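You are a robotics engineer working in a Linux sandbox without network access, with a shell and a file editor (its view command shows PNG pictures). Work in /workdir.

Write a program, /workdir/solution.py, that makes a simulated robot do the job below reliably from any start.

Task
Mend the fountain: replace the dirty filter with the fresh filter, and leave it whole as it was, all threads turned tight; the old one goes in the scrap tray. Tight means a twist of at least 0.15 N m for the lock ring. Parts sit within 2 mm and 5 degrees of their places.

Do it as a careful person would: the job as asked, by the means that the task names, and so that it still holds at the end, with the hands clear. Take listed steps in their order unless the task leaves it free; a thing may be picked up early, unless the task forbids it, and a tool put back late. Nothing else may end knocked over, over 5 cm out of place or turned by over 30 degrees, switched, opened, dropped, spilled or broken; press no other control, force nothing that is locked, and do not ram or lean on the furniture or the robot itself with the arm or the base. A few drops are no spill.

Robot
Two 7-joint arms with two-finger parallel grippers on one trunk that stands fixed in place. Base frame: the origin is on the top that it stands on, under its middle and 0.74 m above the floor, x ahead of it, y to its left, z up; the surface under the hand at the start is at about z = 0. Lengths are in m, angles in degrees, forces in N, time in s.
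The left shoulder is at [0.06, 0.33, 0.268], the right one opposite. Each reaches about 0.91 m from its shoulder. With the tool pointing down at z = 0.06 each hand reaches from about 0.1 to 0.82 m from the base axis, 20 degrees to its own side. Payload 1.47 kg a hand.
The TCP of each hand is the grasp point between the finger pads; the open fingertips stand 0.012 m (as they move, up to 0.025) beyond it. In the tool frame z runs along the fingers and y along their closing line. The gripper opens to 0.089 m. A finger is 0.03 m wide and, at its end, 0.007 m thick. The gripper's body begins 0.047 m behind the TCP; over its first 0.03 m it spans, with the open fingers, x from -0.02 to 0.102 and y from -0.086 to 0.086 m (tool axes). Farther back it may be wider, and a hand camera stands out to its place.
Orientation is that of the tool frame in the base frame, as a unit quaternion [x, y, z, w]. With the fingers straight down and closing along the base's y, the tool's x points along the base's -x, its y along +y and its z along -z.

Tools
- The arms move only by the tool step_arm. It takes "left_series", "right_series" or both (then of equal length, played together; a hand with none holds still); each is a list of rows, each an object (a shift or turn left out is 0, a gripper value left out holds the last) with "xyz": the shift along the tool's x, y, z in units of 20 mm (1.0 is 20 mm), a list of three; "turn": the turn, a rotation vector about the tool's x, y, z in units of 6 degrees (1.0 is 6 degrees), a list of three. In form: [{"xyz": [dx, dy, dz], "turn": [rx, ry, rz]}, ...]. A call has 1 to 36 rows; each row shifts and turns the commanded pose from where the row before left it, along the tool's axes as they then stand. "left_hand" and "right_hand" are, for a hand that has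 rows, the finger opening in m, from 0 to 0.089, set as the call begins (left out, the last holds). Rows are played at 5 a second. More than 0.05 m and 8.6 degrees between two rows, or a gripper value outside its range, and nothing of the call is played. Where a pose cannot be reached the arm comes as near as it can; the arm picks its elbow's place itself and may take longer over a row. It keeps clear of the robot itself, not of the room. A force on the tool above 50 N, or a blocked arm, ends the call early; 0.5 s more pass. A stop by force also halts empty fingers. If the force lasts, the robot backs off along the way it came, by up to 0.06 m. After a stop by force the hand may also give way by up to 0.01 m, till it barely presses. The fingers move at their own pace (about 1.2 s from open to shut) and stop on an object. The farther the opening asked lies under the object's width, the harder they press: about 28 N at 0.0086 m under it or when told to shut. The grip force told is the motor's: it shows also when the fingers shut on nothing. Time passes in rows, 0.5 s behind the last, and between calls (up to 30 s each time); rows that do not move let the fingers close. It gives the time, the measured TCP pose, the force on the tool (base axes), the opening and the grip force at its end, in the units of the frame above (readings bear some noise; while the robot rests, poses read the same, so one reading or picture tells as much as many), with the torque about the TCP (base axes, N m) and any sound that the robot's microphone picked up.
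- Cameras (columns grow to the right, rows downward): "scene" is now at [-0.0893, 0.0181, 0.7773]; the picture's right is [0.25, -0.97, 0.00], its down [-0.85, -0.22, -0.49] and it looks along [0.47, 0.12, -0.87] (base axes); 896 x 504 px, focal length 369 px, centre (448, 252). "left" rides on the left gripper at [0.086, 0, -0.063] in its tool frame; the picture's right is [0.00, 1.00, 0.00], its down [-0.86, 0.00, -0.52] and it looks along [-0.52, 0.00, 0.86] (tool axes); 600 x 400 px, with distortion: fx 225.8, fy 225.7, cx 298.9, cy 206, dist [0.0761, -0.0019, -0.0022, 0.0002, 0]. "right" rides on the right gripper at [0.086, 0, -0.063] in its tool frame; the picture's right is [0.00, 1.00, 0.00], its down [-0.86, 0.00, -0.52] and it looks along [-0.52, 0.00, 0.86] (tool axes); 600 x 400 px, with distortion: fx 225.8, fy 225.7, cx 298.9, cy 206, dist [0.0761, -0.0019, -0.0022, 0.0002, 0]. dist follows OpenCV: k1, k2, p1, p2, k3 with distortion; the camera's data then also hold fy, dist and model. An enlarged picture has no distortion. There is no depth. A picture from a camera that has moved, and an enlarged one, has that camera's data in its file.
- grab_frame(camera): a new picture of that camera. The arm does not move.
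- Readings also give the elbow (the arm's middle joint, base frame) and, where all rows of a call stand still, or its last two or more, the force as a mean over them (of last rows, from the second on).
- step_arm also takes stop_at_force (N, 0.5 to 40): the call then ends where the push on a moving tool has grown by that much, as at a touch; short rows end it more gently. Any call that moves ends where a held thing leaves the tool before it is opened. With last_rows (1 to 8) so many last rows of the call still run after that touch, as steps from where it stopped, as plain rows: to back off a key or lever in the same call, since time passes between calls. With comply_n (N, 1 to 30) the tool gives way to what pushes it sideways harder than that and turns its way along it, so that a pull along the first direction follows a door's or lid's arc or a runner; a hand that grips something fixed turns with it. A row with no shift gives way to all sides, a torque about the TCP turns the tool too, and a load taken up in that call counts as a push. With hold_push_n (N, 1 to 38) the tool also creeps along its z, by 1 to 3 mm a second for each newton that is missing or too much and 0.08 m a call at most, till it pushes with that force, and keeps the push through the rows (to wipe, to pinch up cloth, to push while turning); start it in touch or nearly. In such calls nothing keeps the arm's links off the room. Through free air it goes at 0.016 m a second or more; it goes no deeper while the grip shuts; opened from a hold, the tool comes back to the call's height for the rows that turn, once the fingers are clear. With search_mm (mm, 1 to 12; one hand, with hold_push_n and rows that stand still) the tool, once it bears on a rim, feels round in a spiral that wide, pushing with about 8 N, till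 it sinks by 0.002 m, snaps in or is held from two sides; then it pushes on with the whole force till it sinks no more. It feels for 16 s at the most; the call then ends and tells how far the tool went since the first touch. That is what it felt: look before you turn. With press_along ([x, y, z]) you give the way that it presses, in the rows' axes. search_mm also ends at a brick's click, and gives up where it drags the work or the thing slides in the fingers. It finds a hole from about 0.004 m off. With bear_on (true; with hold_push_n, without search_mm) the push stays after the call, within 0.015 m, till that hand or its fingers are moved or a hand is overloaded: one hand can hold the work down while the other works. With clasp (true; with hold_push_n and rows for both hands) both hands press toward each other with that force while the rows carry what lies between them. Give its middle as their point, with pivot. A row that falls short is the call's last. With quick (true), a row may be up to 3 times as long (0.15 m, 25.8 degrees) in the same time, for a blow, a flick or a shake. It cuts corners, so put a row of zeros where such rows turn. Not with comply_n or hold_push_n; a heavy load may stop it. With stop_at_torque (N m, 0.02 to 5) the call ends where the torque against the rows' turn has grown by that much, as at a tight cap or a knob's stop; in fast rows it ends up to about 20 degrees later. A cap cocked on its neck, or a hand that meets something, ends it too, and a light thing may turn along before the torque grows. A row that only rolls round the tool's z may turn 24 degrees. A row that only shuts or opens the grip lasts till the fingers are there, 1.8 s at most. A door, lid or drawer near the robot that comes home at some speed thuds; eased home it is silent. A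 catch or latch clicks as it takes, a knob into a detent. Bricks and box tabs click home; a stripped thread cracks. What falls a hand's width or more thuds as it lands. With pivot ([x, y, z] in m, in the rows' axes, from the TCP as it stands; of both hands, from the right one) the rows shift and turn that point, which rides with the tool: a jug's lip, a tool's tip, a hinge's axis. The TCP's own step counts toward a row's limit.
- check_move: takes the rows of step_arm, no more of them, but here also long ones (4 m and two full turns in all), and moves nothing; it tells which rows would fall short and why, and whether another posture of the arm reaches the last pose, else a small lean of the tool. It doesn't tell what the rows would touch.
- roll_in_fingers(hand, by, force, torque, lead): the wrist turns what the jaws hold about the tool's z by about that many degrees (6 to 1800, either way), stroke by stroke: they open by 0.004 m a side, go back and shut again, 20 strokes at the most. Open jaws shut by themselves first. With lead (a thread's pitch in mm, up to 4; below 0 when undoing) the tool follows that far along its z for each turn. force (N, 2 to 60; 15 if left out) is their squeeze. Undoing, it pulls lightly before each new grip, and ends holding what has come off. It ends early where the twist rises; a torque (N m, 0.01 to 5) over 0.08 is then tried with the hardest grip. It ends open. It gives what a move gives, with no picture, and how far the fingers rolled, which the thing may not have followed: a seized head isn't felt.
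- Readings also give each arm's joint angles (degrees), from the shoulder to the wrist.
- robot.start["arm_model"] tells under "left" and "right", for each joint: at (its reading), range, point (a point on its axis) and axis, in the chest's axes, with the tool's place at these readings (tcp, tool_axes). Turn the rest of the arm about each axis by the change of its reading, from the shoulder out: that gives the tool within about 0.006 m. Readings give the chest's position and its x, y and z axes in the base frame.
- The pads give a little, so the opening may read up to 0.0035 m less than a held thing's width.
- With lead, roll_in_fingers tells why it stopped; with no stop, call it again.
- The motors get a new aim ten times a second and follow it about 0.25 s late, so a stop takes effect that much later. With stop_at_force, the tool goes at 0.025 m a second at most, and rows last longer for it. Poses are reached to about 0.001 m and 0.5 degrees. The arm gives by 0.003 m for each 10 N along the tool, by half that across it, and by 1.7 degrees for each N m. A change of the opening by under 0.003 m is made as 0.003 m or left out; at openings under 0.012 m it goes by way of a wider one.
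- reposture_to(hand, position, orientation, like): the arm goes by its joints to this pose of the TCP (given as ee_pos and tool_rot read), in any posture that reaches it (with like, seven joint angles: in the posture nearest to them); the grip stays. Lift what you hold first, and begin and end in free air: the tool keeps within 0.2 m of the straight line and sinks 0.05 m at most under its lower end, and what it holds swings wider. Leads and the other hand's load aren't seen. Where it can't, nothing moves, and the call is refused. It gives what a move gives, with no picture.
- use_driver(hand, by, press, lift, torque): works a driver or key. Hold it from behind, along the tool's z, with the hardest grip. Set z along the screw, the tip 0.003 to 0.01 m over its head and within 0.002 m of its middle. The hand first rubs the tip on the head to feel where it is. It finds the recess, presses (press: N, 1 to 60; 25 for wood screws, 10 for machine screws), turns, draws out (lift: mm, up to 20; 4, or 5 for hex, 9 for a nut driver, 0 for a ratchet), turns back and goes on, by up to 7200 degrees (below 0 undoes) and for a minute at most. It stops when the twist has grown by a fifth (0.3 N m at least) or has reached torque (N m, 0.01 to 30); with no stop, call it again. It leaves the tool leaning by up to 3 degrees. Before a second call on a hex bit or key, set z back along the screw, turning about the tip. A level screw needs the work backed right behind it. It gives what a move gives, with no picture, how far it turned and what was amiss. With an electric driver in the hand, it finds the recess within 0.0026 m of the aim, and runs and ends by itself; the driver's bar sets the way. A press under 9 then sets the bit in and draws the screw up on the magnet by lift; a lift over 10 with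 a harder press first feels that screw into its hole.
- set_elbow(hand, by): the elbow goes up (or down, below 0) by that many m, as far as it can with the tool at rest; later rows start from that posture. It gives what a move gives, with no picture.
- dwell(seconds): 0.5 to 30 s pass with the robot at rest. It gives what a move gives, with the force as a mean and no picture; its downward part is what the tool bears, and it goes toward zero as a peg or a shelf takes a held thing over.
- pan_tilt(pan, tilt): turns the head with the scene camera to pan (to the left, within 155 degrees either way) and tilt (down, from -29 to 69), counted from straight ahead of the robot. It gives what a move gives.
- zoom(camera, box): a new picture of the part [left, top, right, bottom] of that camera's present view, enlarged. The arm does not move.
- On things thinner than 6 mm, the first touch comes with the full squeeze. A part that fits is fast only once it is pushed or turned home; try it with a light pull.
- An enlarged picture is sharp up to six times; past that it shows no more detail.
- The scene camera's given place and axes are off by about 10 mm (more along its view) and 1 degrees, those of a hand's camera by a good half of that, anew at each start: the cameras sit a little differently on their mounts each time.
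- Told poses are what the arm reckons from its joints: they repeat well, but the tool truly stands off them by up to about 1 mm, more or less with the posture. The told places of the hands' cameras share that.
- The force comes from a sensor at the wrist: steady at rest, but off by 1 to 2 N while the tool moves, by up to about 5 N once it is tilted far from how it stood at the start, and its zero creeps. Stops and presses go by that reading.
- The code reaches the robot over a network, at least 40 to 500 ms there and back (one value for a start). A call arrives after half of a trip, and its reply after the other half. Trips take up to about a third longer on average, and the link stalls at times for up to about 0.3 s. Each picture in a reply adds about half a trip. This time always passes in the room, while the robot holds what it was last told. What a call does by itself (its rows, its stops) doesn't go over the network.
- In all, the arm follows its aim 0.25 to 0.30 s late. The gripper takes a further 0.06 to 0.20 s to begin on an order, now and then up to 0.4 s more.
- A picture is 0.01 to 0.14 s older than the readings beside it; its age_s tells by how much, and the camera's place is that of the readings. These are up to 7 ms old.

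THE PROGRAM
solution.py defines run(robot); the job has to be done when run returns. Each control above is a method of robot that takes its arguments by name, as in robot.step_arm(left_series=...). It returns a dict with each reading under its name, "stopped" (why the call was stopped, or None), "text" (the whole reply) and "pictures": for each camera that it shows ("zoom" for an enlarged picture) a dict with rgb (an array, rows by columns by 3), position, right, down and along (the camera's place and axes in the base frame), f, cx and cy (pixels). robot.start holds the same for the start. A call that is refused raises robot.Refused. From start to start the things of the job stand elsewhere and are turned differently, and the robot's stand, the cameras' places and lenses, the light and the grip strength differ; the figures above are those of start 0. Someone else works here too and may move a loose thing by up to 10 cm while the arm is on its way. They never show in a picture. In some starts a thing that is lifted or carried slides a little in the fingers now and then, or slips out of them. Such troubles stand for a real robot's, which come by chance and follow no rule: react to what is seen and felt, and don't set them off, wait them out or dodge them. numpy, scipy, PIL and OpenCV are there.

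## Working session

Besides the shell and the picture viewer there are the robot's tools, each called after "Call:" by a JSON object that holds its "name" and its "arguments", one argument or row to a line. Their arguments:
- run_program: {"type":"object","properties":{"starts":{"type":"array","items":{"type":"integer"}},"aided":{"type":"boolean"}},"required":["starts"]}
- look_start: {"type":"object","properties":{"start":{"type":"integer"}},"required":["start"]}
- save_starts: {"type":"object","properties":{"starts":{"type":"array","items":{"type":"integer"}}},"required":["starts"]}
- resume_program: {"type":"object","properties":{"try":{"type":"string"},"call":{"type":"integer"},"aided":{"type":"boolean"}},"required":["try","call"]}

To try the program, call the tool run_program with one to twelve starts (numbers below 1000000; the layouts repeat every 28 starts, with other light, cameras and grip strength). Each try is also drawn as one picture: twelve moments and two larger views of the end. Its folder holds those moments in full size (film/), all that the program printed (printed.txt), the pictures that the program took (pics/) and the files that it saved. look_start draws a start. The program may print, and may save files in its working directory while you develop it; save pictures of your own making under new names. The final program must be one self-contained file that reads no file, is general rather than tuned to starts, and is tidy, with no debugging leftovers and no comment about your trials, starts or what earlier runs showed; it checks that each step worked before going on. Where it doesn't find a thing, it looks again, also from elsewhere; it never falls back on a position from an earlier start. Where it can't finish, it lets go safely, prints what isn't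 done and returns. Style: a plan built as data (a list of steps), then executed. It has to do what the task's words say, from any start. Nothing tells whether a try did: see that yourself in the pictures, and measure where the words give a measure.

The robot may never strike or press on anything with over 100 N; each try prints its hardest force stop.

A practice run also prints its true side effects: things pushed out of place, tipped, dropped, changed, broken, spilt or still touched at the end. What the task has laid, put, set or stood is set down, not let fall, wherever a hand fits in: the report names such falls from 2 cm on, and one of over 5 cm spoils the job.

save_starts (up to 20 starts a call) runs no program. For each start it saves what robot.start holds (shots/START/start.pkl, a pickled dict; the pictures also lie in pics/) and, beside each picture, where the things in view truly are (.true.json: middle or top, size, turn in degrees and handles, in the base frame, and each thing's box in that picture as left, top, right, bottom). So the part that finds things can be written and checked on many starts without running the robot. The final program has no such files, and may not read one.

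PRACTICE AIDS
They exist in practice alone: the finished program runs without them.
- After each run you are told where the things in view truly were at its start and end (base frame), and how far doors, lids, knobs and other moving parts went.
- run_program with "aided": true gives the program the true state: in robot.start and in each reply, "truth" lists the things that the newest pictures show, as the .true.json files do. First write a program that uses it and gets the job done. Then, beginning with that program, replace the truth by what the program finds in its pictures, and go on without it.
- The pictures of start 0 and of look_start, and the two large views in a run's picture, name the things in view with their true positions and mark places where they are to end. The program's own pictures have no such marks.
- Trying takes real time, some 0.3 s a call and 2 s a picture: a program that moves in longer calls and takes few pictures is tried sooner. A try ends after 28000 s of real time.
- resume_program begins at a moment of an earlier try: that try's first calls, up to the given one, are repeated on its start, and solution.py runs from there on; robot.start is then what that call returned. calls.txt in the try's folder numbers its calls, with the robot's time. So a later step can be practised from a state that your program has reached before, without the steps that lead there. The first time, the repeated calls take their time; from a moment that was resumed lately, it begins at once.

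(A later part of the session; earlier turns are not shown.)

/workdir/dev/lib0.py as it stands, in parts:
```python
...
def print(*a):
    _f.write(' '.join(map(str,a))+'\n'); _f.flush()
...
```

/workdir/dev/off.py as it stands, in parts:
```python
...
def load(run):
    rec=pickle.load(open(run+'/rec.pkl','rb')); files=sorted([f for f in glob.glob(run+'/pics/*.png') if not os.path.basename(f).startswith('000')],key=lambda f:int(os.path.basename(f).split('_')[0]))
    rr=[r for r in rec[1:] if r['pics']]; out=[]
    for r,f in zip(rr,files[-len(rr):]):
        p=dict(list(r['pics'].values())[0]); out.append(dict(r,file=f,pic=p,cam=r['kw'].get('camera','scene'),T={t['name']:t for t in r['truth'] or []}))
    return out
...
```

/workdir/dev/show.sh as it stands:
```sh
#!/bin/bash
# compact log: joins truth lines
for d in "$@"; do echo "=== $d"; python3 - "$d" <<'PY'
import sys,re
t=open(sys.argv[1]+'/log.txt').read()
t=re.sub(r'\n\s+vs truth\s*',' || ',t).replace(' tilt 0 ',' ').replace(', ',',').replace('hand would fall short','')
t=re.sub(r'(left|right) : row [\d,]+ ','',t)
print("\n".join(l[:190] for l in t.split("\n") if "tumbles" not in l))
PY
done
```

Call:
{"name": "run_program", "arguments": {
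  "starts": [20,10],
  "aided": true
}}

```text
start 20: the program ran to its end; ended at 978 s after 460 calls; force stops 1, the hardest at 50 N; side effects: none; picture: runs/043_start20/film.png
truly, at the start (base frame, m): fountain basin middle [0.246, 0.262, 0.074], turned -73.0 degrees; drinking dish middle [0.246, 0.262, 0.075], turned -73.0 degrees; fresh filter middle [0.235, -0.057, 0.005], turned -80.0 degrees; flower stem middle [0.246, 0.262, 0.116], turned -73.0 degrees; petal ring middle [0.246, 0.262, 0.138], turned -73.0 degrees; lock ring middle [0.246, 0.262, 0.094], turned -73.0 degrees; nozzle cap middle [0.246, 0.262, 0.154], turned -73.0 degrees; scrap top [0.202, 0.508, -0.002], turned -80.0 degrees; fountain leaflet middle [0.486, 0.196, 0.127], turned -76.0 degrees; steel cat dish middle [0.63, -0.085, 0.015], turned -80.0 degrees; scrap tray middle [0.202, 0.508, 0.005], turned -80.0 degrees; steel cat dish middle [0.399, -0.269, 0.015], turned -80.0 degrees; clay flowerpot middle [0.495, 0.663, 0.057], turned -80.0 degrees
truly, at the end (base frame, m): fountain basin middle [0.246, 0.262, 0.074], turned -73.0 degrees; drinking dish middle [0.246, 0.262, 0.075], turned -73.0 degrees; flower stem middle [0.246, 0.262, 0.116], turned -74.0 degrees; petal ring middle [0.247, 0.262, 0.138], turned -75.0 degrees; lock ring middle [0.246, 0.262, 0.094], turned -85.0 degrees; nozzle cap middle [0.246, 0.262, 0.154], turned -70.0 degrees; dirty filter middle [0.203, 0.509, 0.009], turned 40.0 degrees; scrap top [0.202, 0.508, -0.002], turned -80.0 degrees; clay flowerpot middle [0.232, 0.768, 0.047], turned -80.0 degrees; clay flowerpot middle [0.495, 0.663, 0.057], turned -80.0 degrees
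unscrew the lock ring: the lock ring slipped out of the fingers
put back the petal ring: the fingers missed the petal ring
The fountain is whole again with the fresh filter, and the dirty one lies in the scrap tray.

start 10: the program ran to its end; ended at 1129 s after 445 calls; force stops 0; side effects: none; picture: runs/043_start10/film.png
truly, at the start (base frame, m): fountain basin middle [0.158, -0.599, 0.093], turned -93.0 degrees; drinking dish middle [0.158, -0.598, 0.094], turned -93.0 degrees; fresh filter middle [0.145, -0.658, 0.01], turned -47.0 degrees; flower stem middle [0.16, -0.589, 0.134], turned -93.0 degrees; petal ring middle [0.161, -0.584, 0.155], turned -92.0 degrees; lock ring middle [0.159, -0.594, 0.112], turned -93.0 degrees; nozzle cap middle [0.162, -0.582, 0.171], turned -93.0 degrees; scrap top [-0.092, -0.14, 0.003], turned -57.0 degrees; fountain leaflet middle [0.255, -0.176, 0.131], turned -49.0 degrees; clay flowerpot middle [0.119, 0.114, 0.062], turned -57.0 degrees; steel cat dish middle [0.387, -0.783, 0.02], turned -57.0 degrees
truly, at the end (base frame, m): fountain basin middle [0.18, -0.489, 0.079], turned -94.0 degrees; drinking dish middle [0.179, -0.489, 0.08], turned -94.0 degrees; flower stem middle [0.179, -0.488, 0.121], turned -94.0 degrees; petal ring middle [0.18, -0.489, 0.143], turned -93.0 degrees; lock ring middle [0.18, -0.489, 0.099], turned 164.0 degrees; nozzle cap middle [0.18, -0.489, 0.159], turned -86.0 degrees; dirty filter middle [-0.093, -0.14, 0.014], turned 138.0 degrees; scrap top [-0.092, -0.14, 0.003], turned -57.0 degrees; steel cat dish middle [0.387, -0.783, 0.02], turned -57.0 degrees
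The fountain is whole again with the fresh filter, and the dirty one lies in the scrap tray.
```

```bash
cd /workdir && dev/show.sh runs/043_start20 | cut -c1-150 | sed -n '/ 8 unscrew/,/ 9 take off/p;/16 put back/,/17 put back/p'; grep -n STOPPED runs/043_start20/log.txt | cut -c1-150; cat dev/rec.py
```

```text
[162] t=260.7 8 unscrew the lock ring
  holds lock ring [('l',3.3,137)] 40
  fountain 0.8 || [0.5,0.0,1.4] 0 [165] || [0.7,-0.3,1.4] 0 [165]
  on post lock ring 0.56 True [-0.0,0.0,-0.2] 0.2 || [0.7,-0.2,1.1]  [165]
  seized 0.034 [0.2,-0.3,-1.3] [-2.1,-1.7,0.5]
  rolled 9 it has come off its thread and is still held -120.0 [-0.4,-0.7,11.2]
  HEARD thud [216]
  STOPPED [216] stopped in row 8 (left hand): the held thing left the tool; the commanded pose is now the measured one
TROUBLE [216] the lock ring slipped out of the fingers popthud
  search lock ring scene 0.9
  measure lock ring 0.87 0 || [-0.6,-0.2,0.6]  [223]
  holds lock ring [('l',3.2,45)] 118
  measure lock ring 0.81 0 || [-0.1,0.4,0.9]  [227]
  seized 0.034 [-0.1,-0.5,-0.8] [-0.4,0.0,0.5]
  load left lock ring 0.61 0.6 [0.2,-0.4,0.2] [-0.2,-0.1,-0.0] || [0.3,0.1,0.1]  [232]
  set down True [-0.1,-1.0,-0.2] [0.36,-0.02,-0.0055]
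  measure lock ring 0.79 0 || [-0.2,0.0,1.0]  [237]
[237] t=495.0 9 take off the drinking dish
[398] t=882.5 16 put back the petal ring
  holds petal ring [('l',1.2,180)] 48
  measure petal ring 0.85 0 || [0.3,0.2,0.9] 0 [402]
  seized 0.0 [0.6,-0.6,0.3] [-0.6,-0.5,-0.2]
TROUBLE [406] the fingers missed the petal ring popthud
  holds petal ring [('l',0.6,180)] 48
  measure petal ring 0.0 0 || [55.3,4.2,0.5] 26 [412]
  search petal ring left 0.9
  measure petal ring 0.81 0 || [-0.4,0.2,0.5] 0 [414]
  holds petal ring [('l',0.7,-176)] 63
  measure petal ring 0.9 0 || [-0.5,0.3,0.5] 0 [417]
  seized 0.0252 [0.1,0.2,-0.6] [-0.6,-0.3,0.3]
  load left petal ring 0.67 0.62 [-0.2,-0.5,-0.1] [-0.2,0.0,3.5] || [-0.7,-0.4,0.7] 1 [425]
  fountain 0.78 || [0.3,0.3,0.9] 0 [425] || [0.4,0.1,0.9] 0 [425]
  lowered False 2.1 [-0.6,-0.5,-0.3]
  fountain 0.74 || [0.6,0.2,0.9] 0 [430] || [0.7,-0.1,0.9] 0 [430]
  on post petal ring 0.72 True [0.6,-0.3,0.0] 0.1 || [0.2,-0.5,0.9] 0 [430]
[430] t=929.4 17 put back the nozzle cap
103:  STOPPED [216] stopped in row 8 (left hand): the held thing left the tool; the commanded pose is now the measured one
270:  STOPPED [444] stopped in row 3 (left hand): it sank and bears again, or is held from two sides; the commanded pose is now the measured one
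import sys,pickle,numpy as np
from scipy.spatial.transform import Rotation as R
rec=pickle.load(open(sys.argv[1]+'/rec.pkl','rb')); a,b=int(sys.argv[2]),int(sys.argv[3]); names=sys.argv[4:]
f=lambda v,k=1,d=1:','.join(f'{x*k:.{d}f}' for x in v)
for r in rec[a:b+1]:
    if r['name']=='check_move': continue
    kw=r['kw']; h='left' if 'left_series' in kw else 'right' if 'right_series' in kw else kw.get('hand') or kw.get('camera'); s=r['state']
    o=[str(r['n']),r['name'][:5],str(h)[0]]
    if r['name'] in('step_arm','roll_in_fingers'):
        M=R.from_quat(s[h+'_tool_rot']).as_matrix()
        o+=[' '.join(f"{k.split('_')[-1]}={round(v,3) if isinstance(v,float) else v}" for k,v in kw.items() if k not in('press_along','hand')),'p',f(s[h+'_ee_pos'],1000),'z',f(M[:,2],1,2),'yaw %.1f'%np.degrees(np.arctan2(-M[0,1],M[1,1])),'F',f(s[h+'_contact_force']),'T',f(s[h+'_ft_torque'],1,2),'w%.1f'%(s[h+'_width']*1000),str(r['extra'].get('stopped') or '')[8:60].replace(f'({h} hand)',''),str(r['extra'].get('heard') or '')]
    if r['pics']:
        for t in r['truth'] or []:
            if any(n in t['name'] for n in names): o+=[t['name'].split()[-1],f(t['centre'],1000),f"y{t['yaw']} t{t['tilt']}"]
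    print(*o)
```

```bash
cd /workdir && cat > dev/hard.py <<'P'
import sys,pickle,numpy as np
for run in sys.argv[1:]:
    rec=pickle.load(open(run+'/rec.pkl','rb'))
    for r in rec:
        t=r['text'] or ''
        if 'its limit' in t or 'blocked' in t and r['name']!='check_move': print(run,r['n'],r['name'],str(r['extra'].get('stopped'))[:110])
P
python3 dev/hard.py runs/043*; dev/show.sh runs/043_start20 | cut -c1-150 | sed -n '/17 put back/,$p'; python3 dev/rec.py runs/043_start20 438 456 cap
```

```text
runs/043_start20 454 step_arm stopped in row 16 (left hand): the force on the tool passed its limit at 50 N (the readings are from after the
[430] t=929.4 17 put back the nozzle cap
  holds nozzle cap [('l',0.8,120)] 106
  measure nozzle cap 0.91 0 || [-0.2,-0.1,0.5]  [433]
  seized 0.0236 [0.1,-0.5,0.2] [-0.5,-0.6,-0.1]
  load left nozzle cap 0.78 0.76 [0.0,-0.2,0.0] [-0.1,-0.0,-0.0] || [0.7,-0.2,0.5]  [440]
  fountain 0.8 || [0.9,0.5,0.8] 0 [440] || [1.2,0.3,0.8] 0 [440]
  lowered True 4.5 [-0.9,-0.4,0.1]
  load left nozzle cap 0.77 0.75 [-0.2,-0.0,-0.3] [-0.0,0.0,0.0] || [0.5,0.1,0.6]  [443]
  STOPPED [444] stopped in row 3 (left hand): it sank and bears again,or is held from two sides; the commanded pose is now the measured one
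  lowered False 2.4 [-0.9,-0.9,-0.4]
  fountain 0.83 || [0.4,0.5,1.1] 0 [448] || [0.6,0.3,1.1] 0 [448]
  on post nozzle cap 0.79 True [-0.0,0.1,1.2] 0.2 || [0.6,0.4,1.3]  [448]
[448] t=958.8 18 press the nozzle cap home
  holds nozzle cap [('l',0.8,152)] 40
  fountain 0.82 || [0.4,0.1,0.6] 0 [451] || [0.6,0.0,0.6] 0 [451]
  on post nozzle cap 0.86 True [-0.0,0.0,1.1] 0.1 || [0.6,0.1,0.8]  [451]
  HEARD snap [454]
  pressed 20 popthudsnap [0.8,-0.1,-1.7] [-1.3,-0.4,0.9] stopped in row 16 (left hand): the force on the tool passed its limit at 50 N (the readings a
  fountain 0.82 || [0.5,0.2,0.8] 0 [457] || [0.7,0.1,0.8] 0 [457]
  on post nozzle cap 0.89 True [0.0,-0.1,-0.0] 0.3 || [0.6,-0.0,0.8]  [457]
[457] t=971.3 19 take the hands clear
real 820 cpu 54 {'check_move': [70,25.6],'step_arm': [293,466.9],'grab_frame': [15,7.1],'zoom': [58,28.2],'set_elbow': [4,2.7],'roll_in_fingers': [20,

439 step_ l series=13 p 246.9,262.3,206.8 z 0.00,-0.00,-1.00 yaw 152.1 F -0.6,-0.7,-0.3 T 0.08,-0.09,0.01 w23.6  
440 zoom l cap 246.0,263.0,186.0 y-71.0 t0
441 step_ l series=3 p 247.8,261.7,190.2 z 0.00,-0.00,-1.00 yaw 152.6 F -0.8,-0.7,-0.2 T 0.09,-0.13,0.00 w23.6  
442 step_ l series=6 force=4.0 p 247.8,261.5,180.6 z 0.00,-0.00,-1.00 yaw 152.6 F -0.9,-0.4,0.1 T 0.05,-0.09,0.00 w23.6 in row 6 : the force on the tool changed  
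443 zoom l cap 247.0,262.0,160.0 y-70.0 t0
444 step_ l series=3 n=3 mm=4 p 247.3,262.1,176.1 z -0.01,-0.01,-1.00 yaw 152.6 F -1.2,-0.9,0.8 T 0.08,-0.12,0.01 w23.6 in row 3 : it sank and bears again, or is 
445 step_ l series=3 force=4.0 p 247.5,261.9,178.2 z -0.01,-0.01,-1.00 yaw 152.5 F -0.9,-0.9,-0.4 T 0.09,-0.12,-0.01 w23.6  
446 step_ l series=1 hand=0.046 p 247.5,261.9,178.2 z -0.01,-0.01,-1.00 yaw 152.5 F -0.8,-0.6,-0.4 T 0.09,-0.11,0.00 w45.6  
447 step_ l series=3 p 247.2,262.3,207.5 z -0.01,-0.01,-1.00 yaw 152.5 F -0.7,-0.7,-0.5 T 0.10,-0.10,0.01 w45.6  
448 zoom l cap 246.0,262.0,155.0 y-70.0 t0
450 step_ l series=3 hand=0.046 p 247.2,262.2,207.3 z -0.00,-0.01,-1.00 yaw 152.5 F -0.6,-0.9,-0.4 T 0.12,-0.10,0.00 w45.6  
451 zoom l cap 246.0,262.0,155.0 y-70.0 t0
452 step_ l series=1 hand=0.0 p 247.1,262.2,207.2 z 0.00,-0.00,-1.00 yaw 152.5 F -0.7,-0.8,-0.4 T 0.12,-0.11,0.01 w0.0  
453 step_ l series=2 p 246.6,262.1,198.2 z 0.00,-0.00,-1.00 yaw 152.5 F -0.6,-0.7,-0.2 T 0.09,-0.09,0.00 w0.0  
454 step_ l series=27 force=20 p 247.4,261.9,186.9 z 0.00,-0.01,-1.00 yaw 152.5 F -1.3,-0.4,0.9 T 0.08,-0.06,0.02 w0.0 in row 16 : the force on the tool passed  snap
455 step_ l series=6 p 247.1,262.0,216.7 z 0.01,-0.00,-1.00 yaw 152.5 F -0.7,-0.6,-0.6 T 0.08,-0.11,0.00 w0.0  
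456 step_ l series=1 hand=0.046 p 247.1,262.0,216.4 z 0.01,-0.00,-1.00 yaw 152.5 F -0.6,-0.5,-0.6 T 0.06,-0.10,0.01 w45.6  
```

Call:
{"name": "run_program", "arguments": {
  "starts": [52,53,55,56,57,58,61,62,63,68,54,49],
  "aided": true
}}

```text
start 52: the program ran to its end; ended at 1037 s after 421 calls; force stops 0; side effects: none; picture: runs/044_start52/film.png
truly, at the start (base frame, m): fountain basin middle [0.225, 0.23, 0.075], turned -124.0 degrees; drinking dish middle [0.225, 0.23, 0.076], turned -124.0 degrees; fresh filter middle [0.145, -0.06, 0.006], turned -106.0 degrees; flower stem middle [0.225, 0.23, 0.117], turned -124.0 degrees; petal ring middle [0.225, 0.23, 0.139], turned -124.0 degrees; lock ring middle [0.225, 0.23, 0.095], turned -124.0 degrees; nozzle cap middle [0.225, 0.23, 0.155], turned -124.0 degrees; scrap top [0.368, 0.447, -0.001], turned -105.0 degrees; steel cat dish middle [0.216, -0.34, 0.016], turned -105.0 degrees; steel cat dish middle [0.503, -0.272, 0.016], turned -105.0 degrees; scrap tray middle [0.368, 0.447, 0.006], turned -105.0 degrees
truly, at the end (base frame, m): fountain basin middle [0.225, 0.23, 0.075], turned -124.0 degrees; drinking dish middle [0.226, 0.23, 0.076], turned -124.0 degrees; fresh filter middle [0.225, 0.231, 0.058], turned -124.0 degrees; flower stem middle [0.225, 0.231, 0.117], turned -123.0 degrees; petal ring middle [0.225, 0.231, 0.139], turned -122.0 degrees; lock ring middle [0.225, 0.23, 0.095], turned -178.0 degrees; nozzle cap middle [0.225, 0.23, 0.155], turned -125.0 degrees; dirty filter middle [0.369, 0.448, 0.01], turned -90.0 degrees; scrap top [0.368, 0.447, -0.001], turned -105.0 degrees; clay flowerpot middle [0.504, 0.669, 0.047], turned -105.0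 degrees
The fountain is whole again with the fresh filter, and the dirty one lies in the scrap tray.

start 53: the program ran to its end; ended at 319 s after 174 calls; force stops 0; side effects: none; picture: runs/044_start53/film.png
truly, at the start (base frame, m): fountain basin middle [0.204, 0.084, 0.075], turned -79.0 degrees; drinking dish middle [0.204, 0.084, 0.076], turned -79.0 degrees; fresh filter middle [0.256, -0.194, 0.006], turned -99.0 degrees; flower stem middle [0.204, 0.084, 0.117], turned -79.0 degrees; petal ring middle [0.204, 0.084, 0.139], turned -79.0 degrees; lock ring middle [0.204, 0.084, 0.095], turned -79.0 degrees; nozzle cap middle [0.204, 0.084, 0.155], turned -79.0 degrees; scrap top [0.333, 0.355, -0.001], turned -94.0 degrees; fountain leaflet middle [0.591, 0.065, 0.127], turned -92.0 degrees; scrap tray middle [0.333, 0.355, 0.006], turned -94.0 degrees
truly, at the end (base frame, m): 
take off the petal ring: the petal ring slipped out of the fingers
take off the petal ring: something is in the way of the petal ring
take off the petal ring: something is in the way of the petal ring
take off the petal ring: something is in the way of the petal ring
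take off the petal ring: something is in the way of the petal ring
Not done: take off the petal ring; take off the flower stem; unscrew the lock ring; take off the drinking dish; put the dirty filter in the scrap tray; put in the fresh filter; put back the drinking dish; put back the lock ring; tighten the lock ring; put back the flower stem; put back the petal ring; put back the nozzle cap; press the nozzle cap home; take the hands clear

start 55: the program ran to its end; ended at 977 s after 413 calls; force stops 0; side effects: none; picture: runs/044_start55/film.png
truly, at the start (base frame, m): fountain basin middle [0.286, -0.205, 0.074], turned -119.0 degrees; drinking dish middle [0.286, -0.205, 0.076], turned -119.0 degrees; fresh filter middle [0.329, -0.372, 0.005], turned -76.0 degrees; flower stem middle [0.286, -0.205, 0.116], turned -119.0 degrees; petal ring middle [0.286, -0.205, 0.138], turned -119.0 degrees; lock ring middle [0.286, -0.205, 0.094], turned -119.0 degrees; nozzle cap middle [0.286, -0.205, 0.155], turned -119.0 degrees; scrap top [0.219, 0.196, -0.002], turned -84.0 degrees; fountain leaflet middle [0.531, -0.029, 0.127], turned -87.0 degrees; steel cat dish middle [0.358, -0.594, 0.016], turned -84.0 degrees; steel cat dish middle [0.602, -0.428, 0.016], turned -84.0 degrees
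truly, at the end (base frame, m): fountain basin middle [0.286, -0.205, 0.074], turned -119.0 degrees; drinking dish middle [0.286, -0.204, 0.076], turned -119.0 degrees; fresh filter middle [0.286, -0.204, 0.057], turned 60.0 degrees; flower stem middle [0.285, -0.204, 0.116], turned -119.0 degrees; petal ring middle [0.286, -0.205, 0.138], turned 123.0 degrees; lock ring middle [0.286, -0.205, 0.094], turned -117.0 degrees; nozzle cap middle [0.286, -0.205, 0.155], turned -120.0 degrees; dirty filter middle [0.22, 0.196, 0.009], turned 156.0 degrees; scrap top [0.219, 0.196, -0.002], turned -84.0 degrees; steel cat dish middle [0.358, -0.594, 0.016], turned -84.0 degrees
The fountain is whole again with the fresh filter, and the dirty one lies in the scrap tray.

start 56: the program ran to its end; ended at 1101 s after 428 calls; force stops 0; side effects: none; picture: runs/044_start56/film.png
truly, at the start (base frame, m): fountain basin middle [0.281, 0.115, 0.077], turned -101.0 degrees; drinking dish middle [0.281, 0.115, 0.078], turned -101.0 degrees; fresh filter middle [0.338, -0.236, 0.008], turned -87.0 degrees; flower stem middle [0.281, 0.115, 0.119], turned -101.0 degrees; petal ring middle [0.281, 0.115, 0.141], turned -101.0 degrees; lock ring middle [0.281, 0.115, 0.097], turned -101.0 degrees; nozzle cap middle [0.281, 0.115, 0.157], turned -101.0 degrees; scrap top [0.316, 0.332, 0.001], turned -97.0 degrees; clay flowerpot middle [0.422, 0.571, 0.05], turned -97.0 degrees; clay flowerpot middle [0.641, 0.391, 0.06], turned -97.0 degrees; scrap tray middle [0.316, 0.332, 0.008], turned -97.0 degrees; fountain leaflet middle [0.567, -0.002, 0.129], turned -92.0 degrees
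truly, at the end (base frame, m): fountain basin middle [0.281, 0.116, 0.077], turned -101.0 degrees; drinking dish middle [0.282, 0.116, 0.078], turned -42.0 degrees; fresh filter middle [0.281, 0.116, 0.06], turned 139.0 degrees; flower stem middle [0.281, 0.115, 0.119], turned -103.0 degrees; petal ring middle [0.281, 0.116, 0.141], turned -103.0 degrees; lock ring middle [0.281, 0.116, 0.097], turned 85.0 degrees; nozzle cap middle [0.281, 0.116, 0.157], turned -72.0 degrees; dirty filter middle [0.316, 0.333, 0.012], turned -23.0 degrees; scrap top [0.316, 0.332, 0.001], turned -97.0 degrees; clay flowerpot middle [0.422, 0.571, 0.05], turned -97.0 degrees
The fountain is whole again with the fresh filter, and the dirty one lies in the scrap tray.

start 57: the program ran to its end; ended at 1183 s after 460 calls; force stops 0; side effects: none; picture: runs/044_start57/film.png
truly, at the start (base frame, m): fountain basin middle [0.232, 0.12, 0.07], turned -136.0 degrees; drinking dish middle [0.232, 0.12, 0.072], turned -136.0 degrees; fresh filter middle [0.212, -0.153, 0.001], turned -88.0 degrees; flower stem middle [0.232, 0.12, 0.112], turned -136.0 degrees; petal ring middle [0.232, 0.12, 0.134], turned -136.0 degrees; lock ring middle [0.232, 0.12, 0.09], turned -136.0 degrees; nozzle cap middle [0.232, 0.12, 0.151], turned -136.0 degrees; scrap top [0.215, 0.41, -0.006], turned -87.0 degrees; fountain leaflet middle [0.541, 0.138, 0.123], turned -93.0 degrees; scrap tray middle [0.215, 0.41, 0.001], turned -87.0 degrees
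truly, at the end (base frame, m): fountain basin middle [0.232, 0.12, 0.07], turned -136.0 degrees; drinking dish middle [0.231, 0.12, 0.072], turned -136.0 degrees; flower stem middle [0.232, 0.121, 0.112], turned 45.0 degrees; petal ring middle [0.232, 0.121, 0.134], turned -135.0 degrees; lock ring middle [0.232, 0.121, 0.09], turned 145.0 degrees; nozzle cap middle [0.232, 0.12, 0.151], turned -135.0 degrees; dirty filter middle [0.218, 0.414, 0.005], turned -42.0 degrees; clay flowerpot middle [0.276, 0.664, 0.043], turned -87.0 degrees; clay flowerpot middle [0.524, 0.527, 0.053], turned -87.0 degrees
put back the petal ring: the petal ring slipped out of the fingers
The fountain is whole again with the fresh filter, and the dirty one lies in the scrap tray.

start 58: the program ran to its end; ended at 1016 s after 434 calls; force stops 0; side effects: none; picture: runs/044_start58/film.png
truly, at the start (base frame, m): fountain basin middle [0.196, 0.036, 0.075], turned -64.0 degrees; drinking dish middle [0.196, 0.036, 0.077], turned -64.0 degrees; fresh filter middle [0.248, -0.318, 0.006], turned -88.0 degrees; flower stem middle [0.196, 0.036, 0.117], turned -64.0 degrees; petal ring middle [0.196, 0.036, 0.139], turned -64.0 degrees; lock ring middle [0.196, 0.036, 0.095], turned -64.0 degrees; nozzle cap middle [0.196, 0.036, 0.156], turned -64.0 degrees; scrap top [0.349, 0.252, -0.001], turned -98.0 degrees; fountain leaflet middle [0.517, -0.103, 0.128], turned -92.0 degrees; scrap tray middle [0.349, 0.252, 0.006], turned -98.0 degrees; clay flowerpot middle [0.458, 0.489, 0.048], turned -98.0 degrees
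truly, at the end (base frame, m): fountain basin middle [0.196, 0.035, 0.075], turned -64.0 degrees; drinking dish middle [0.195, 0.035, 0.077], turned -154.0 degrees; fresh filter middle [0.195, 0.035, 0.058], turned -64.0 degrees; flower stem middle [0.196, 0.036, 0.117], turned -67.0 degrees; petal ring middle [0.196, 0.036, 0.139], turned -66.0 degrees; lock ring middle [0.196, 0.035, 0.095], turned -132.0 degrees; nozzle cap middle [0.196, 0.035, 0.156], turned -65.0 degrees; dirty filter middle [0.35, 0.252, 0.01], turned 36.0 degrees; scrap top [0.349, 0.252, -0.001], turned -98.0 degrees; steel cat dish middle [0.292, -0.548, 0.017], turned -98.0 degrees; clay flowerpot middle [0.458, 0.489, 0.048], turned -98.0 degrees
The fountain is whole again with the fresh filter, and the dirty one lies in the scrap tray.

start 61: the program ran to its end; ended at 881 s after 435 calls; force stops 0; side effects: none; picture: runs/044_start61/film.png
truly, at the start (base frame, m): fountain basin middle [0.246, 0.194, 0.077], turned -135.0 degrees; drinking dish middle [0.246, 0.194, 0.078], turned -135.0 degrees; fresh filter middle [0.205, -0.146, 0.008], turned -98.0 degrees; flower stem middle [0.246, 0.194, 0.119], turned -135.0 degrees; petal ring middle [0.246, 0.194, 0.141], turned -135.0 degrees; lock ring middle [0.246, 0.194, 0.097], turned -135.0 degrees; nozzle cap middle [0.246, 0.194, 0.157], turned -135.0 degrees; scrap top [0.359, 0.412, 0.001], turned -102.0 degrees; fountain leaflet middle [0.534, 0.151, 0.129], turned -97.0 degrees; scrap tray middle [0.359, 0.412, 0.008], turned -102.0 degrees; clay flowerpot middle [0.484, 0.641, 0.049], turned -102.0 degrees
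truly, at the end (base frame, m): fountain basin middle [0.246, 0.194, 0.077], turned -135.0 degrees; drinking dish middle [0.246, 0.194, 0.078], turned -136.0 degrees; flower stem middle [0.212, 0.009, 0.012], turned -180.0 degrees; petal ring middle [0.333, -0.08, 0.004], turned -135.0 degrees; lock ring middle [0.42, -0.171, 0.004], turned -150.0 degrees; nozzle cap middle [0.3, 0.04, 0.005], turned -167.0 degrees; dirty filter middle [0.361, 0.412, 0.012], turned -57.0 degrees; scrap top [0.359, 0.412, 0.001], turned -102.0 degrees; clay flowerpot middle [0.484, 0.641, 0.049], turned -102.0 degrees
pull off the nozzle cap: the right arm did not get through
put back the lock ring: no way is free for the lock ring
put back the lock ring: no way is free for the lock ring
put back the lock ring: no way is free for the lock ring
put back the lock ring: no way is free for the lock ring
put back the lock ring: no way is free for the lock ring
Not done: put back the lock ring; tighten the lock ring; put back the flower stem; put back the petal ring; put back the nozzle cap; press the nozzle cap home; take the hands clear

start 62: the program ran to its end; ended at 1009 s after 416 calls; force stops 0; side effects: none; picture: runs/044_start62/film.png
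truly, at the start (base frame, m): fountain basin middle [0.195, 0.146, 0.077], turned -128.0 degrees; drinking dish middle [0.195, 0.146, 0.078], turned -128.0 degrees; fresh filter middle [0.242, -0.186, 0.008], turned -83.0 degrees; flower stem middle [0.195, 0.146, 0.119], turned -128.0 degrees; petal ring middle [0.195, 0.146, 0.141], turned -128.0 degrees; nozzle cap middle [0.195, 0.146, 0.157], turned -128.0 degrees; scrap top [0.31, 0.367, 0.001], turned -92.0 degrees; fountain leaflet middle [0.602, 0.1, 0.129], turned -82.0 degrees; scrap tray middle [0.31, 0.367, 0.008], turned -92.0 degrees; clay flowerpot middle [0.394, 0.615, 0.049], turned -92.0 degrees; clay flowerpot middle [0.628, 0.456, 0.06], turned -92.0 degrees
truly, at the end (base frame, m): fountain basin middle [0.195, 0.146, 0.077], turned -128.0 degrees; drinking dish middle [0.194, 0.147, 0.078], turned -128.0 degrees; fresh filter middle [0.194, 0.148, 0.06], turned -68.0 degrees; flower stem middle [0.195, 0.146, 0.119], turned -125.0 degrees; petal ring middle [0.194, 0.147, 0.141], turned -129.0 degrees; lock ring middle [0.195, 0.146, 0.097], turned -76.0 degrees; nozzle cap middle [0.195, 0.146, 0.157], turned -129.0 degrees; dirty filter middle [0.311, 0.368, 0.012], turned -62.0 degrees; scrap top [0.31, 0.367, 0.001], turned -92.0 degrees; clay flowerpot middle [0.394, 0.615, 0.049], turned -92.0 degrees
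The fountain is whole again with the fresh filter, and the dirty one lies in the scrap tray.

start 63: the program ran to its end; ended at 1058 s after 441 calls; force stops 1, the hardest at 50 N; side effects: none; picture: runs/044_start63/film.png
truly, at the start (base frame, m): fountain basin middle [0.23, 0.156, 0.074], turned -68.0 degrees; drinking dish middle [0.23, 0.156, 0.075], turned -68.0 degrees; fresh filter middle [0.196, -0.05, 0.005], turned -101.0 degrees; flower stem middle [0.23, 0.156, 0.116], turned -68.0 degrees; petal ring middle [0.23, 0.156, 0.138], turned -68.0 degrees; lock ring middle [0.23, 0.156, 0.094], turned -68.0 degrees; nozzle cap middle [0.23, 0.156, 0.154], turned -68.0 degrees; scrap top [0.262, 0.547, -0.002], turned -89.0 degrees; fountain leaflet middle [0.524, 0.201, 0.126], turned -90.0 degrees; steel cat dish middle [0.593, -0.105, 0.015], turned -89.0 degrees; scrap tray middle [0.262, 0.547, 0.005], turned -89.0 degrees; steel cat dish middle [0.336, -0.252, 0.015], turned -89.0 degrees
truly, at the end (base frame, m): fountain basin middle [0.23, 0.156, 0.074], turned -68.0 degrees; drinking dish middle [0.23, 0.155, 0.075], turned -98.0 degrees; flower stem middle [0.231, 0.155, 0.116], turned -67.0 degrees; petal ring middle [0.231, 0.155, 0.138], turned -67.0 degrees; lock ring middle [0.23, 0.156, 0.094], turned -24.0 degrees; nozzle cap middle [0.23, 0.156, 0.154], turned -66.0 degrees; dirty filter middle [0.262, 0.547, 0.009], turned 31.0 degrees; scrap top [0.262, 0.547, -0.002], turned -89.0 degrees; clay flowerpot middle [0.33, 0.799, 0.047], turned -89.0 degrees; clay flowerpot middle [0.574, 0.654, 0.057], turned -89.0 degrees; scrap tray middle [0.262, 0.547, 0.005], turned -89.0 degrees
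put back the drinking dish: the fingers missed the drinking dish
The fountain is whole again with the fresh filter, and the dirty one lies in the scrap tray.

start 68: the program ran to its end; ended at 984 s after 413 calls; force stops 0; side effects: none; picture: runs/044_start68/film.png
truly, at the start (base frame, m): fountain basin middle [0.198, -0.138, 0.076], turned -100.0 degrees; drinking dish middle [0.198, -0.138, 0.078], turned -100.0 degrees; fresh filter middle [0.256, -0.27, 0.007], turned -68.0 degrees; flower stem middle [0.198, -0.138, 0.118], turned -100.0 degrees; petal ring middle [0.198, -0.138, 0.14], turned -100.0 degrees; nozzle cap middle [0.198, -0.138, 0.157], turned -100.0 degrees; scrap top [0.255, 0.243, 0.0], turned -78.0 degrees; fountain leaflet middle [0.57, 0.098, 0.129], turned -72.0 degrees; steel cat dish middle [0.473, -0.529, 0.018], turned -78.0 degrees
truly, at the end (base frame, m): fountain basin middle [0.198, -0.138, 0.076], turned -100.0 degrees; drinking dish middle [0.198, -0.137, 0.078], turned -100.0 degrees; fresh filter middle [0.199, -0.138, 0.059], turned 20.0 degrees; flower stem middle [0.198, -0.137, 0.118], turned -101.0 degrees; petal ring middle [0.198, -0.138, 0.14], turned -99.0 degrees; lock ring middle [0.198, -0.138, 0.096], turned -59.0 degrees; nozzle cap middle [0.198, -0.138, 0.157], turned -105.0 degrees; dirty filter middle [0.256, 0.242, 0.011], turned 162.0 degrees; scrap top [0.255, 0.243, 0.0], turned -78.0 degrees; clay flowerpot middle [0.277, 0.503, 0.049], turned -78.0 degrees
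The fountain is whole again with the fresh filter, and the dirty one lies in the scrap tray.

start 54: the program ran to its end; ended at 1289 s after 457 calls; force stops 0; side effects: none; picture: runs/044_start54/film.png
truly, at the start (base frame, m): fountain basin middle [0.083, 0.174, 0.08], turned -98.0 degrees; drinking dish middle [0.083, 0.174, 0.081], turned -98.0 degrees; fresh filter middle [0.158, -0.093, 0.011], turned -88.0 degrees; flower stem middle [0.083, 0.174, 0.122], turned -98.0 degrees; petal ring middle [0.083, 0.174, 0.144], turned -98.0 degrees; nozzle cap middle [0.083, 0.174, 0.16], turned -98.0 degrees; scrap top [0.298, 0.384, 0.004], turned -91.0 degrees; clay flowerpot middle [0.376, 0.633, 0.053], turned -91.0 degrees; scrap tray middle [0.298, 0.384, 0.011], turned -91.0 degrees; steel cat dish middle [0.342, -0.417, 0.021], turned -91.0 degrees; clay flowerpot middle [0.614, 0.479, 0.063], turned -91.0 degrees; steel cat dish middle [0.604, -0.281, 0.021], turned -91.0 degrees
truly, at the end (base frame, m): fountain basin middle [0.083, 0.174, 0.08], turned -99.0 degrees; drinking dish middle [0.082, 0.175, 0.081], turned -99.0 degrees; fresh filter middle [0.082, 0.174, 0.063], turned -99.0 degrees; flower stem middle [0.082, 0.174, 0.122], turned -99.0 degrees; petal ring middle [0.083, 0.174, 0.144], turned -98.0 degrees; lock ring middle [0.083, 0.174, 0.1], turned 33.0 degrees; nozzle cap middle [0.083, 0.174, 0.16], turned 155.0 degrees; dirty filter middle [0.301, 0.384, 0.015], turned -31.0 degrees; scrap top [0.298, 0.384, 0.004], turned -91.0 degrees
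put in the fresh filter: the fingers missed the fresh filter
The fountain is whole again with the fresh filter, and the dirty one lies in the scrap tray.

start 49: the program ran to its end; ended at 962 s after 435 calls; force stops 0; side effects: none; picture: runs/044_start49/film.png
truly, at the start (base frame, m): fountain basin middle [0.275, -0.196, 0.079], turned -127.0 degrees; drinking dish middle [0.275, -0.195, 0.081], turned -127.0 degrees; fresh filter middle [0.247, -0.317, 0.007], turned -104.0 degrees; flower stem middle [0.275, -0.193, 0.121], turned -127.0 degrees; petal ring middle [0.275, -0.192, 0.143], turned -127.0 degrees; lock ring middle [0.275, -0.194, 0.099], turned -127.0 degrees; nozzle cap middle [0.276, -0.191, 0.16], turned -127.0 degrees; dirty filter middle [0.275, -0.197, 0.063], turned -127.0 degrees; scrap top [0.248, 0.2, -0.001], turned -80.0 degrees; steel cat dish middle [0.44, -0.579, 0.016], turned -80.0 degrees; fountain leaflet middle [0.57, -0.041, 0.128], turned -80.0 degrees
truly, at the end (base frame, m): fountain basin middle [0.273, -0.2, 0.075], turned -127.0 degrees; drinking dish middle [0.273, -0.201, 0.077], turned -67.0 degrees; flower stem middle [0.273, -0.2, 0.117], turned 53.0 degrees; petal ring middle [0.273, -0.2, 0.139], turned -126.0 degrees; lock ring middle [0.273, -0.2, 0.095], turned 166.0 degrees; nozzle cap middle [0.273, -0.2, 0.155], turned -133.0 degrees; dirty filter middle [0.248, 0.2, 0.01], turned 176.0 degrees; scrap top [0.248, 0.2, -0.001], turned -80.0 degrees; steel cat dish middle [0.44, -0.579, 0.016], turned -80.0 degrees; clay flowerpot middle [0.279, 0.459, 0.048], turned -80.0 degrees
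put back the lock ring: the fingers missed the lock ring
The fountain is whole again with the fresh filter, and the dirty one lies in the scrap tray.
```

```bash
cd /workdir && ls runs | tail -20 && dev/show.sh runs/044_start53 | tail -60
```

```text
037_start15
038_start15
039_start15
040_start15
041_start15
042_start15
043_start10
043_start20
044_start49
044_start52
044_start53
044_start54
044_start55
044_start56
044_start57
044_start58
044_start61
044_start62
044_start63
044_start68
=== runs/044_start53
[0] t=0.0 0 survey the table
  sight scene 0.89 [0.2017,0.0936,0.0011] 0.6 || [-2.5,8.9,6.1] 0 [8]
[48] t=74.8 1 calibrate the cameras
  sight left 0.73 [0.1995,0.0811,-0.0079] 0.4 || [-4.2,-3.4,-2.9] 0 [52]
  sight left 0.84 [0.2038,0.0806,-0.0066] 0.3 || [0.1,-3.2,-1.6] 0 [55]
  sight left 0.86 [0.2033,0.0839,-0.0064] 0.2 || [-0.8,0.1,-1.4] 0 [59]
  sight left 0.74 [0.2028,0.0841,-0.0041] 0.2 || [-1.0,0.3,0.9] 0 [63]
  sight right 0.83 [0.2059,0.0807,-0.005] 0.4 || [2.4,-2.8,0.0] 0 [71]
  sight right 0.83 [0.2023,0.0833,-0.004] 0.3 || [-1.3,-0.8,1.0] 0 [74]
  sight right 0.73 [0.203,0.0835,-0.0052] 0.3 || [-0.5,-0.5,-0.2] 0 [78]
  sight right 0.85 [0.2031,0.0833,-0.0055] 0.2 || [-0.8,-0.4,-0.5] 0 [82]
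  calibrated [[2.99,0.4,4.39,-0.1,0.46,0.12],[-5.83,4.34,-0.03,0.26,0.05,-0.0],[-3.27,1.36,0.51,0.28,-0.18,0.37]] table -0.0054 || [-0.5,0.1,-0.3] 0 [82]
[82] t=143.4 2 find the scrap tray
  find scrap tray 0.77 || [3.5,-1.7,-0.4] 0 [82]
[82] t=143.4 3 free the fresh filter if the fountain stands on it
[82] t=143.4 4 find the fresh filter
  find fresh filter 0.73 || [-1.5,0.3,-0.3] -3 [82]
[82] t=143.4 5 pull off the nozzle cap
  holds petal ring [('r',0.2,-49)] 6
  fountain 0.8 || [-1.2,0.2,-0.1] 0 [86] || [-1.0,0.2,-0.1] 0 [86]
  on post petal ring 0.75 True [0.1,-0.0,-0.2] 0.5 || [-0.9,0.3,-0.3] 0 [86]
  HEARD pop [92]
  pried 3 0.0238 [0.5,-0.6,-0.6]
  holds nozzle cap [('r',0.9,-124)] 44
  fountain 0.79 || [-0.6,0.1,0.3] 0 [99] || [-0.6,0.3,0.3] 0 [99]
  on post nozzle cap 0.84 True [-0.1,-0.1,1.4] 0.3 || [-0.6,0.1,0.7]  [99]
  seized 0.0238 [-0.1,-0.0,-0.2] [0.3,-0.6,0.7]
  load right nozzle cap 0.59 0.53 [-0.4,-0.2,-0.5] [-0.1,0.1,0.0] || [-0.6,-0.5,-0.2]  [107]
  set down True [-0.1,0.4,0.3] [0.36,0.16,-0.0054]
  measure nozzle cap 0.94 0 || [-0.4,-0.7,-0.1]  [112]
[112] t=210.7 6 take off the petal ring
  holds petal ring [('r',2.3,-124)] 44
  fountain 0.8 || [-0.3,0.2,0.6] 0 [115] || [-0.4,0.6,0.6] 0 [115]
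  on post petal ring 0.75 True [-0.1,0.2,-0.2] 0.3 || [-0.6,-0.3,0.4] 0 [115]
  seized 0.0257 [0.3,0.2,0.5] [0.0,-0.1,0.6]
  HEARD thud [122]
  STOPPED [122] stopped in row 17 (right hand): the held thing left the tool; the commanded pose is now the measured one
TROUBLE [122] the petal ring slipped out of the fingers popthud
  search petal ring scene 0.6
  measure petal ring 0.72 1 || [-1.8,0.8,13.4] 0 tilt 180 [131]
  holds petal ring [('r',2.9,-175)] 114
  measure petal ring 0.74 0 || [-0.3,0.2,11.9] -1 tilt 180 [135]
TROUBLE [139] something is in the way of the petal ring popthud
  holds petal ring [('r',1.9,-176)] 112
  measure petal ring 0.75 0 || [-0.4,0.2,11.9] -1 tilt 180 [146]
TROUBLE [148] something is in the way of the petal ring popthud
  holds petal ring [('r',1.9,-176)] 112
  measure petal ring 0.76 1 || [-0.1,-0.7,11.9] 0 tilt 180 [155]
TROUBLE [158] something is in the way of the petal ring popthud
  holds petal ring [('r',1.9,-175)] 112
  measure petal ring 0.75 0 || (old) [-0.2,0.1,11.8] 0 tilt 180 [165]
TROUBLE [167] something is in the way of the petal ring popthud
real 381 cpu 51 {'check_move': [32,22.8],'step_arm': [98,171.6],'grab_frame': [20,12.2],'zoom': [19,11.1],'set_elbow': [5,4.7]}
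```

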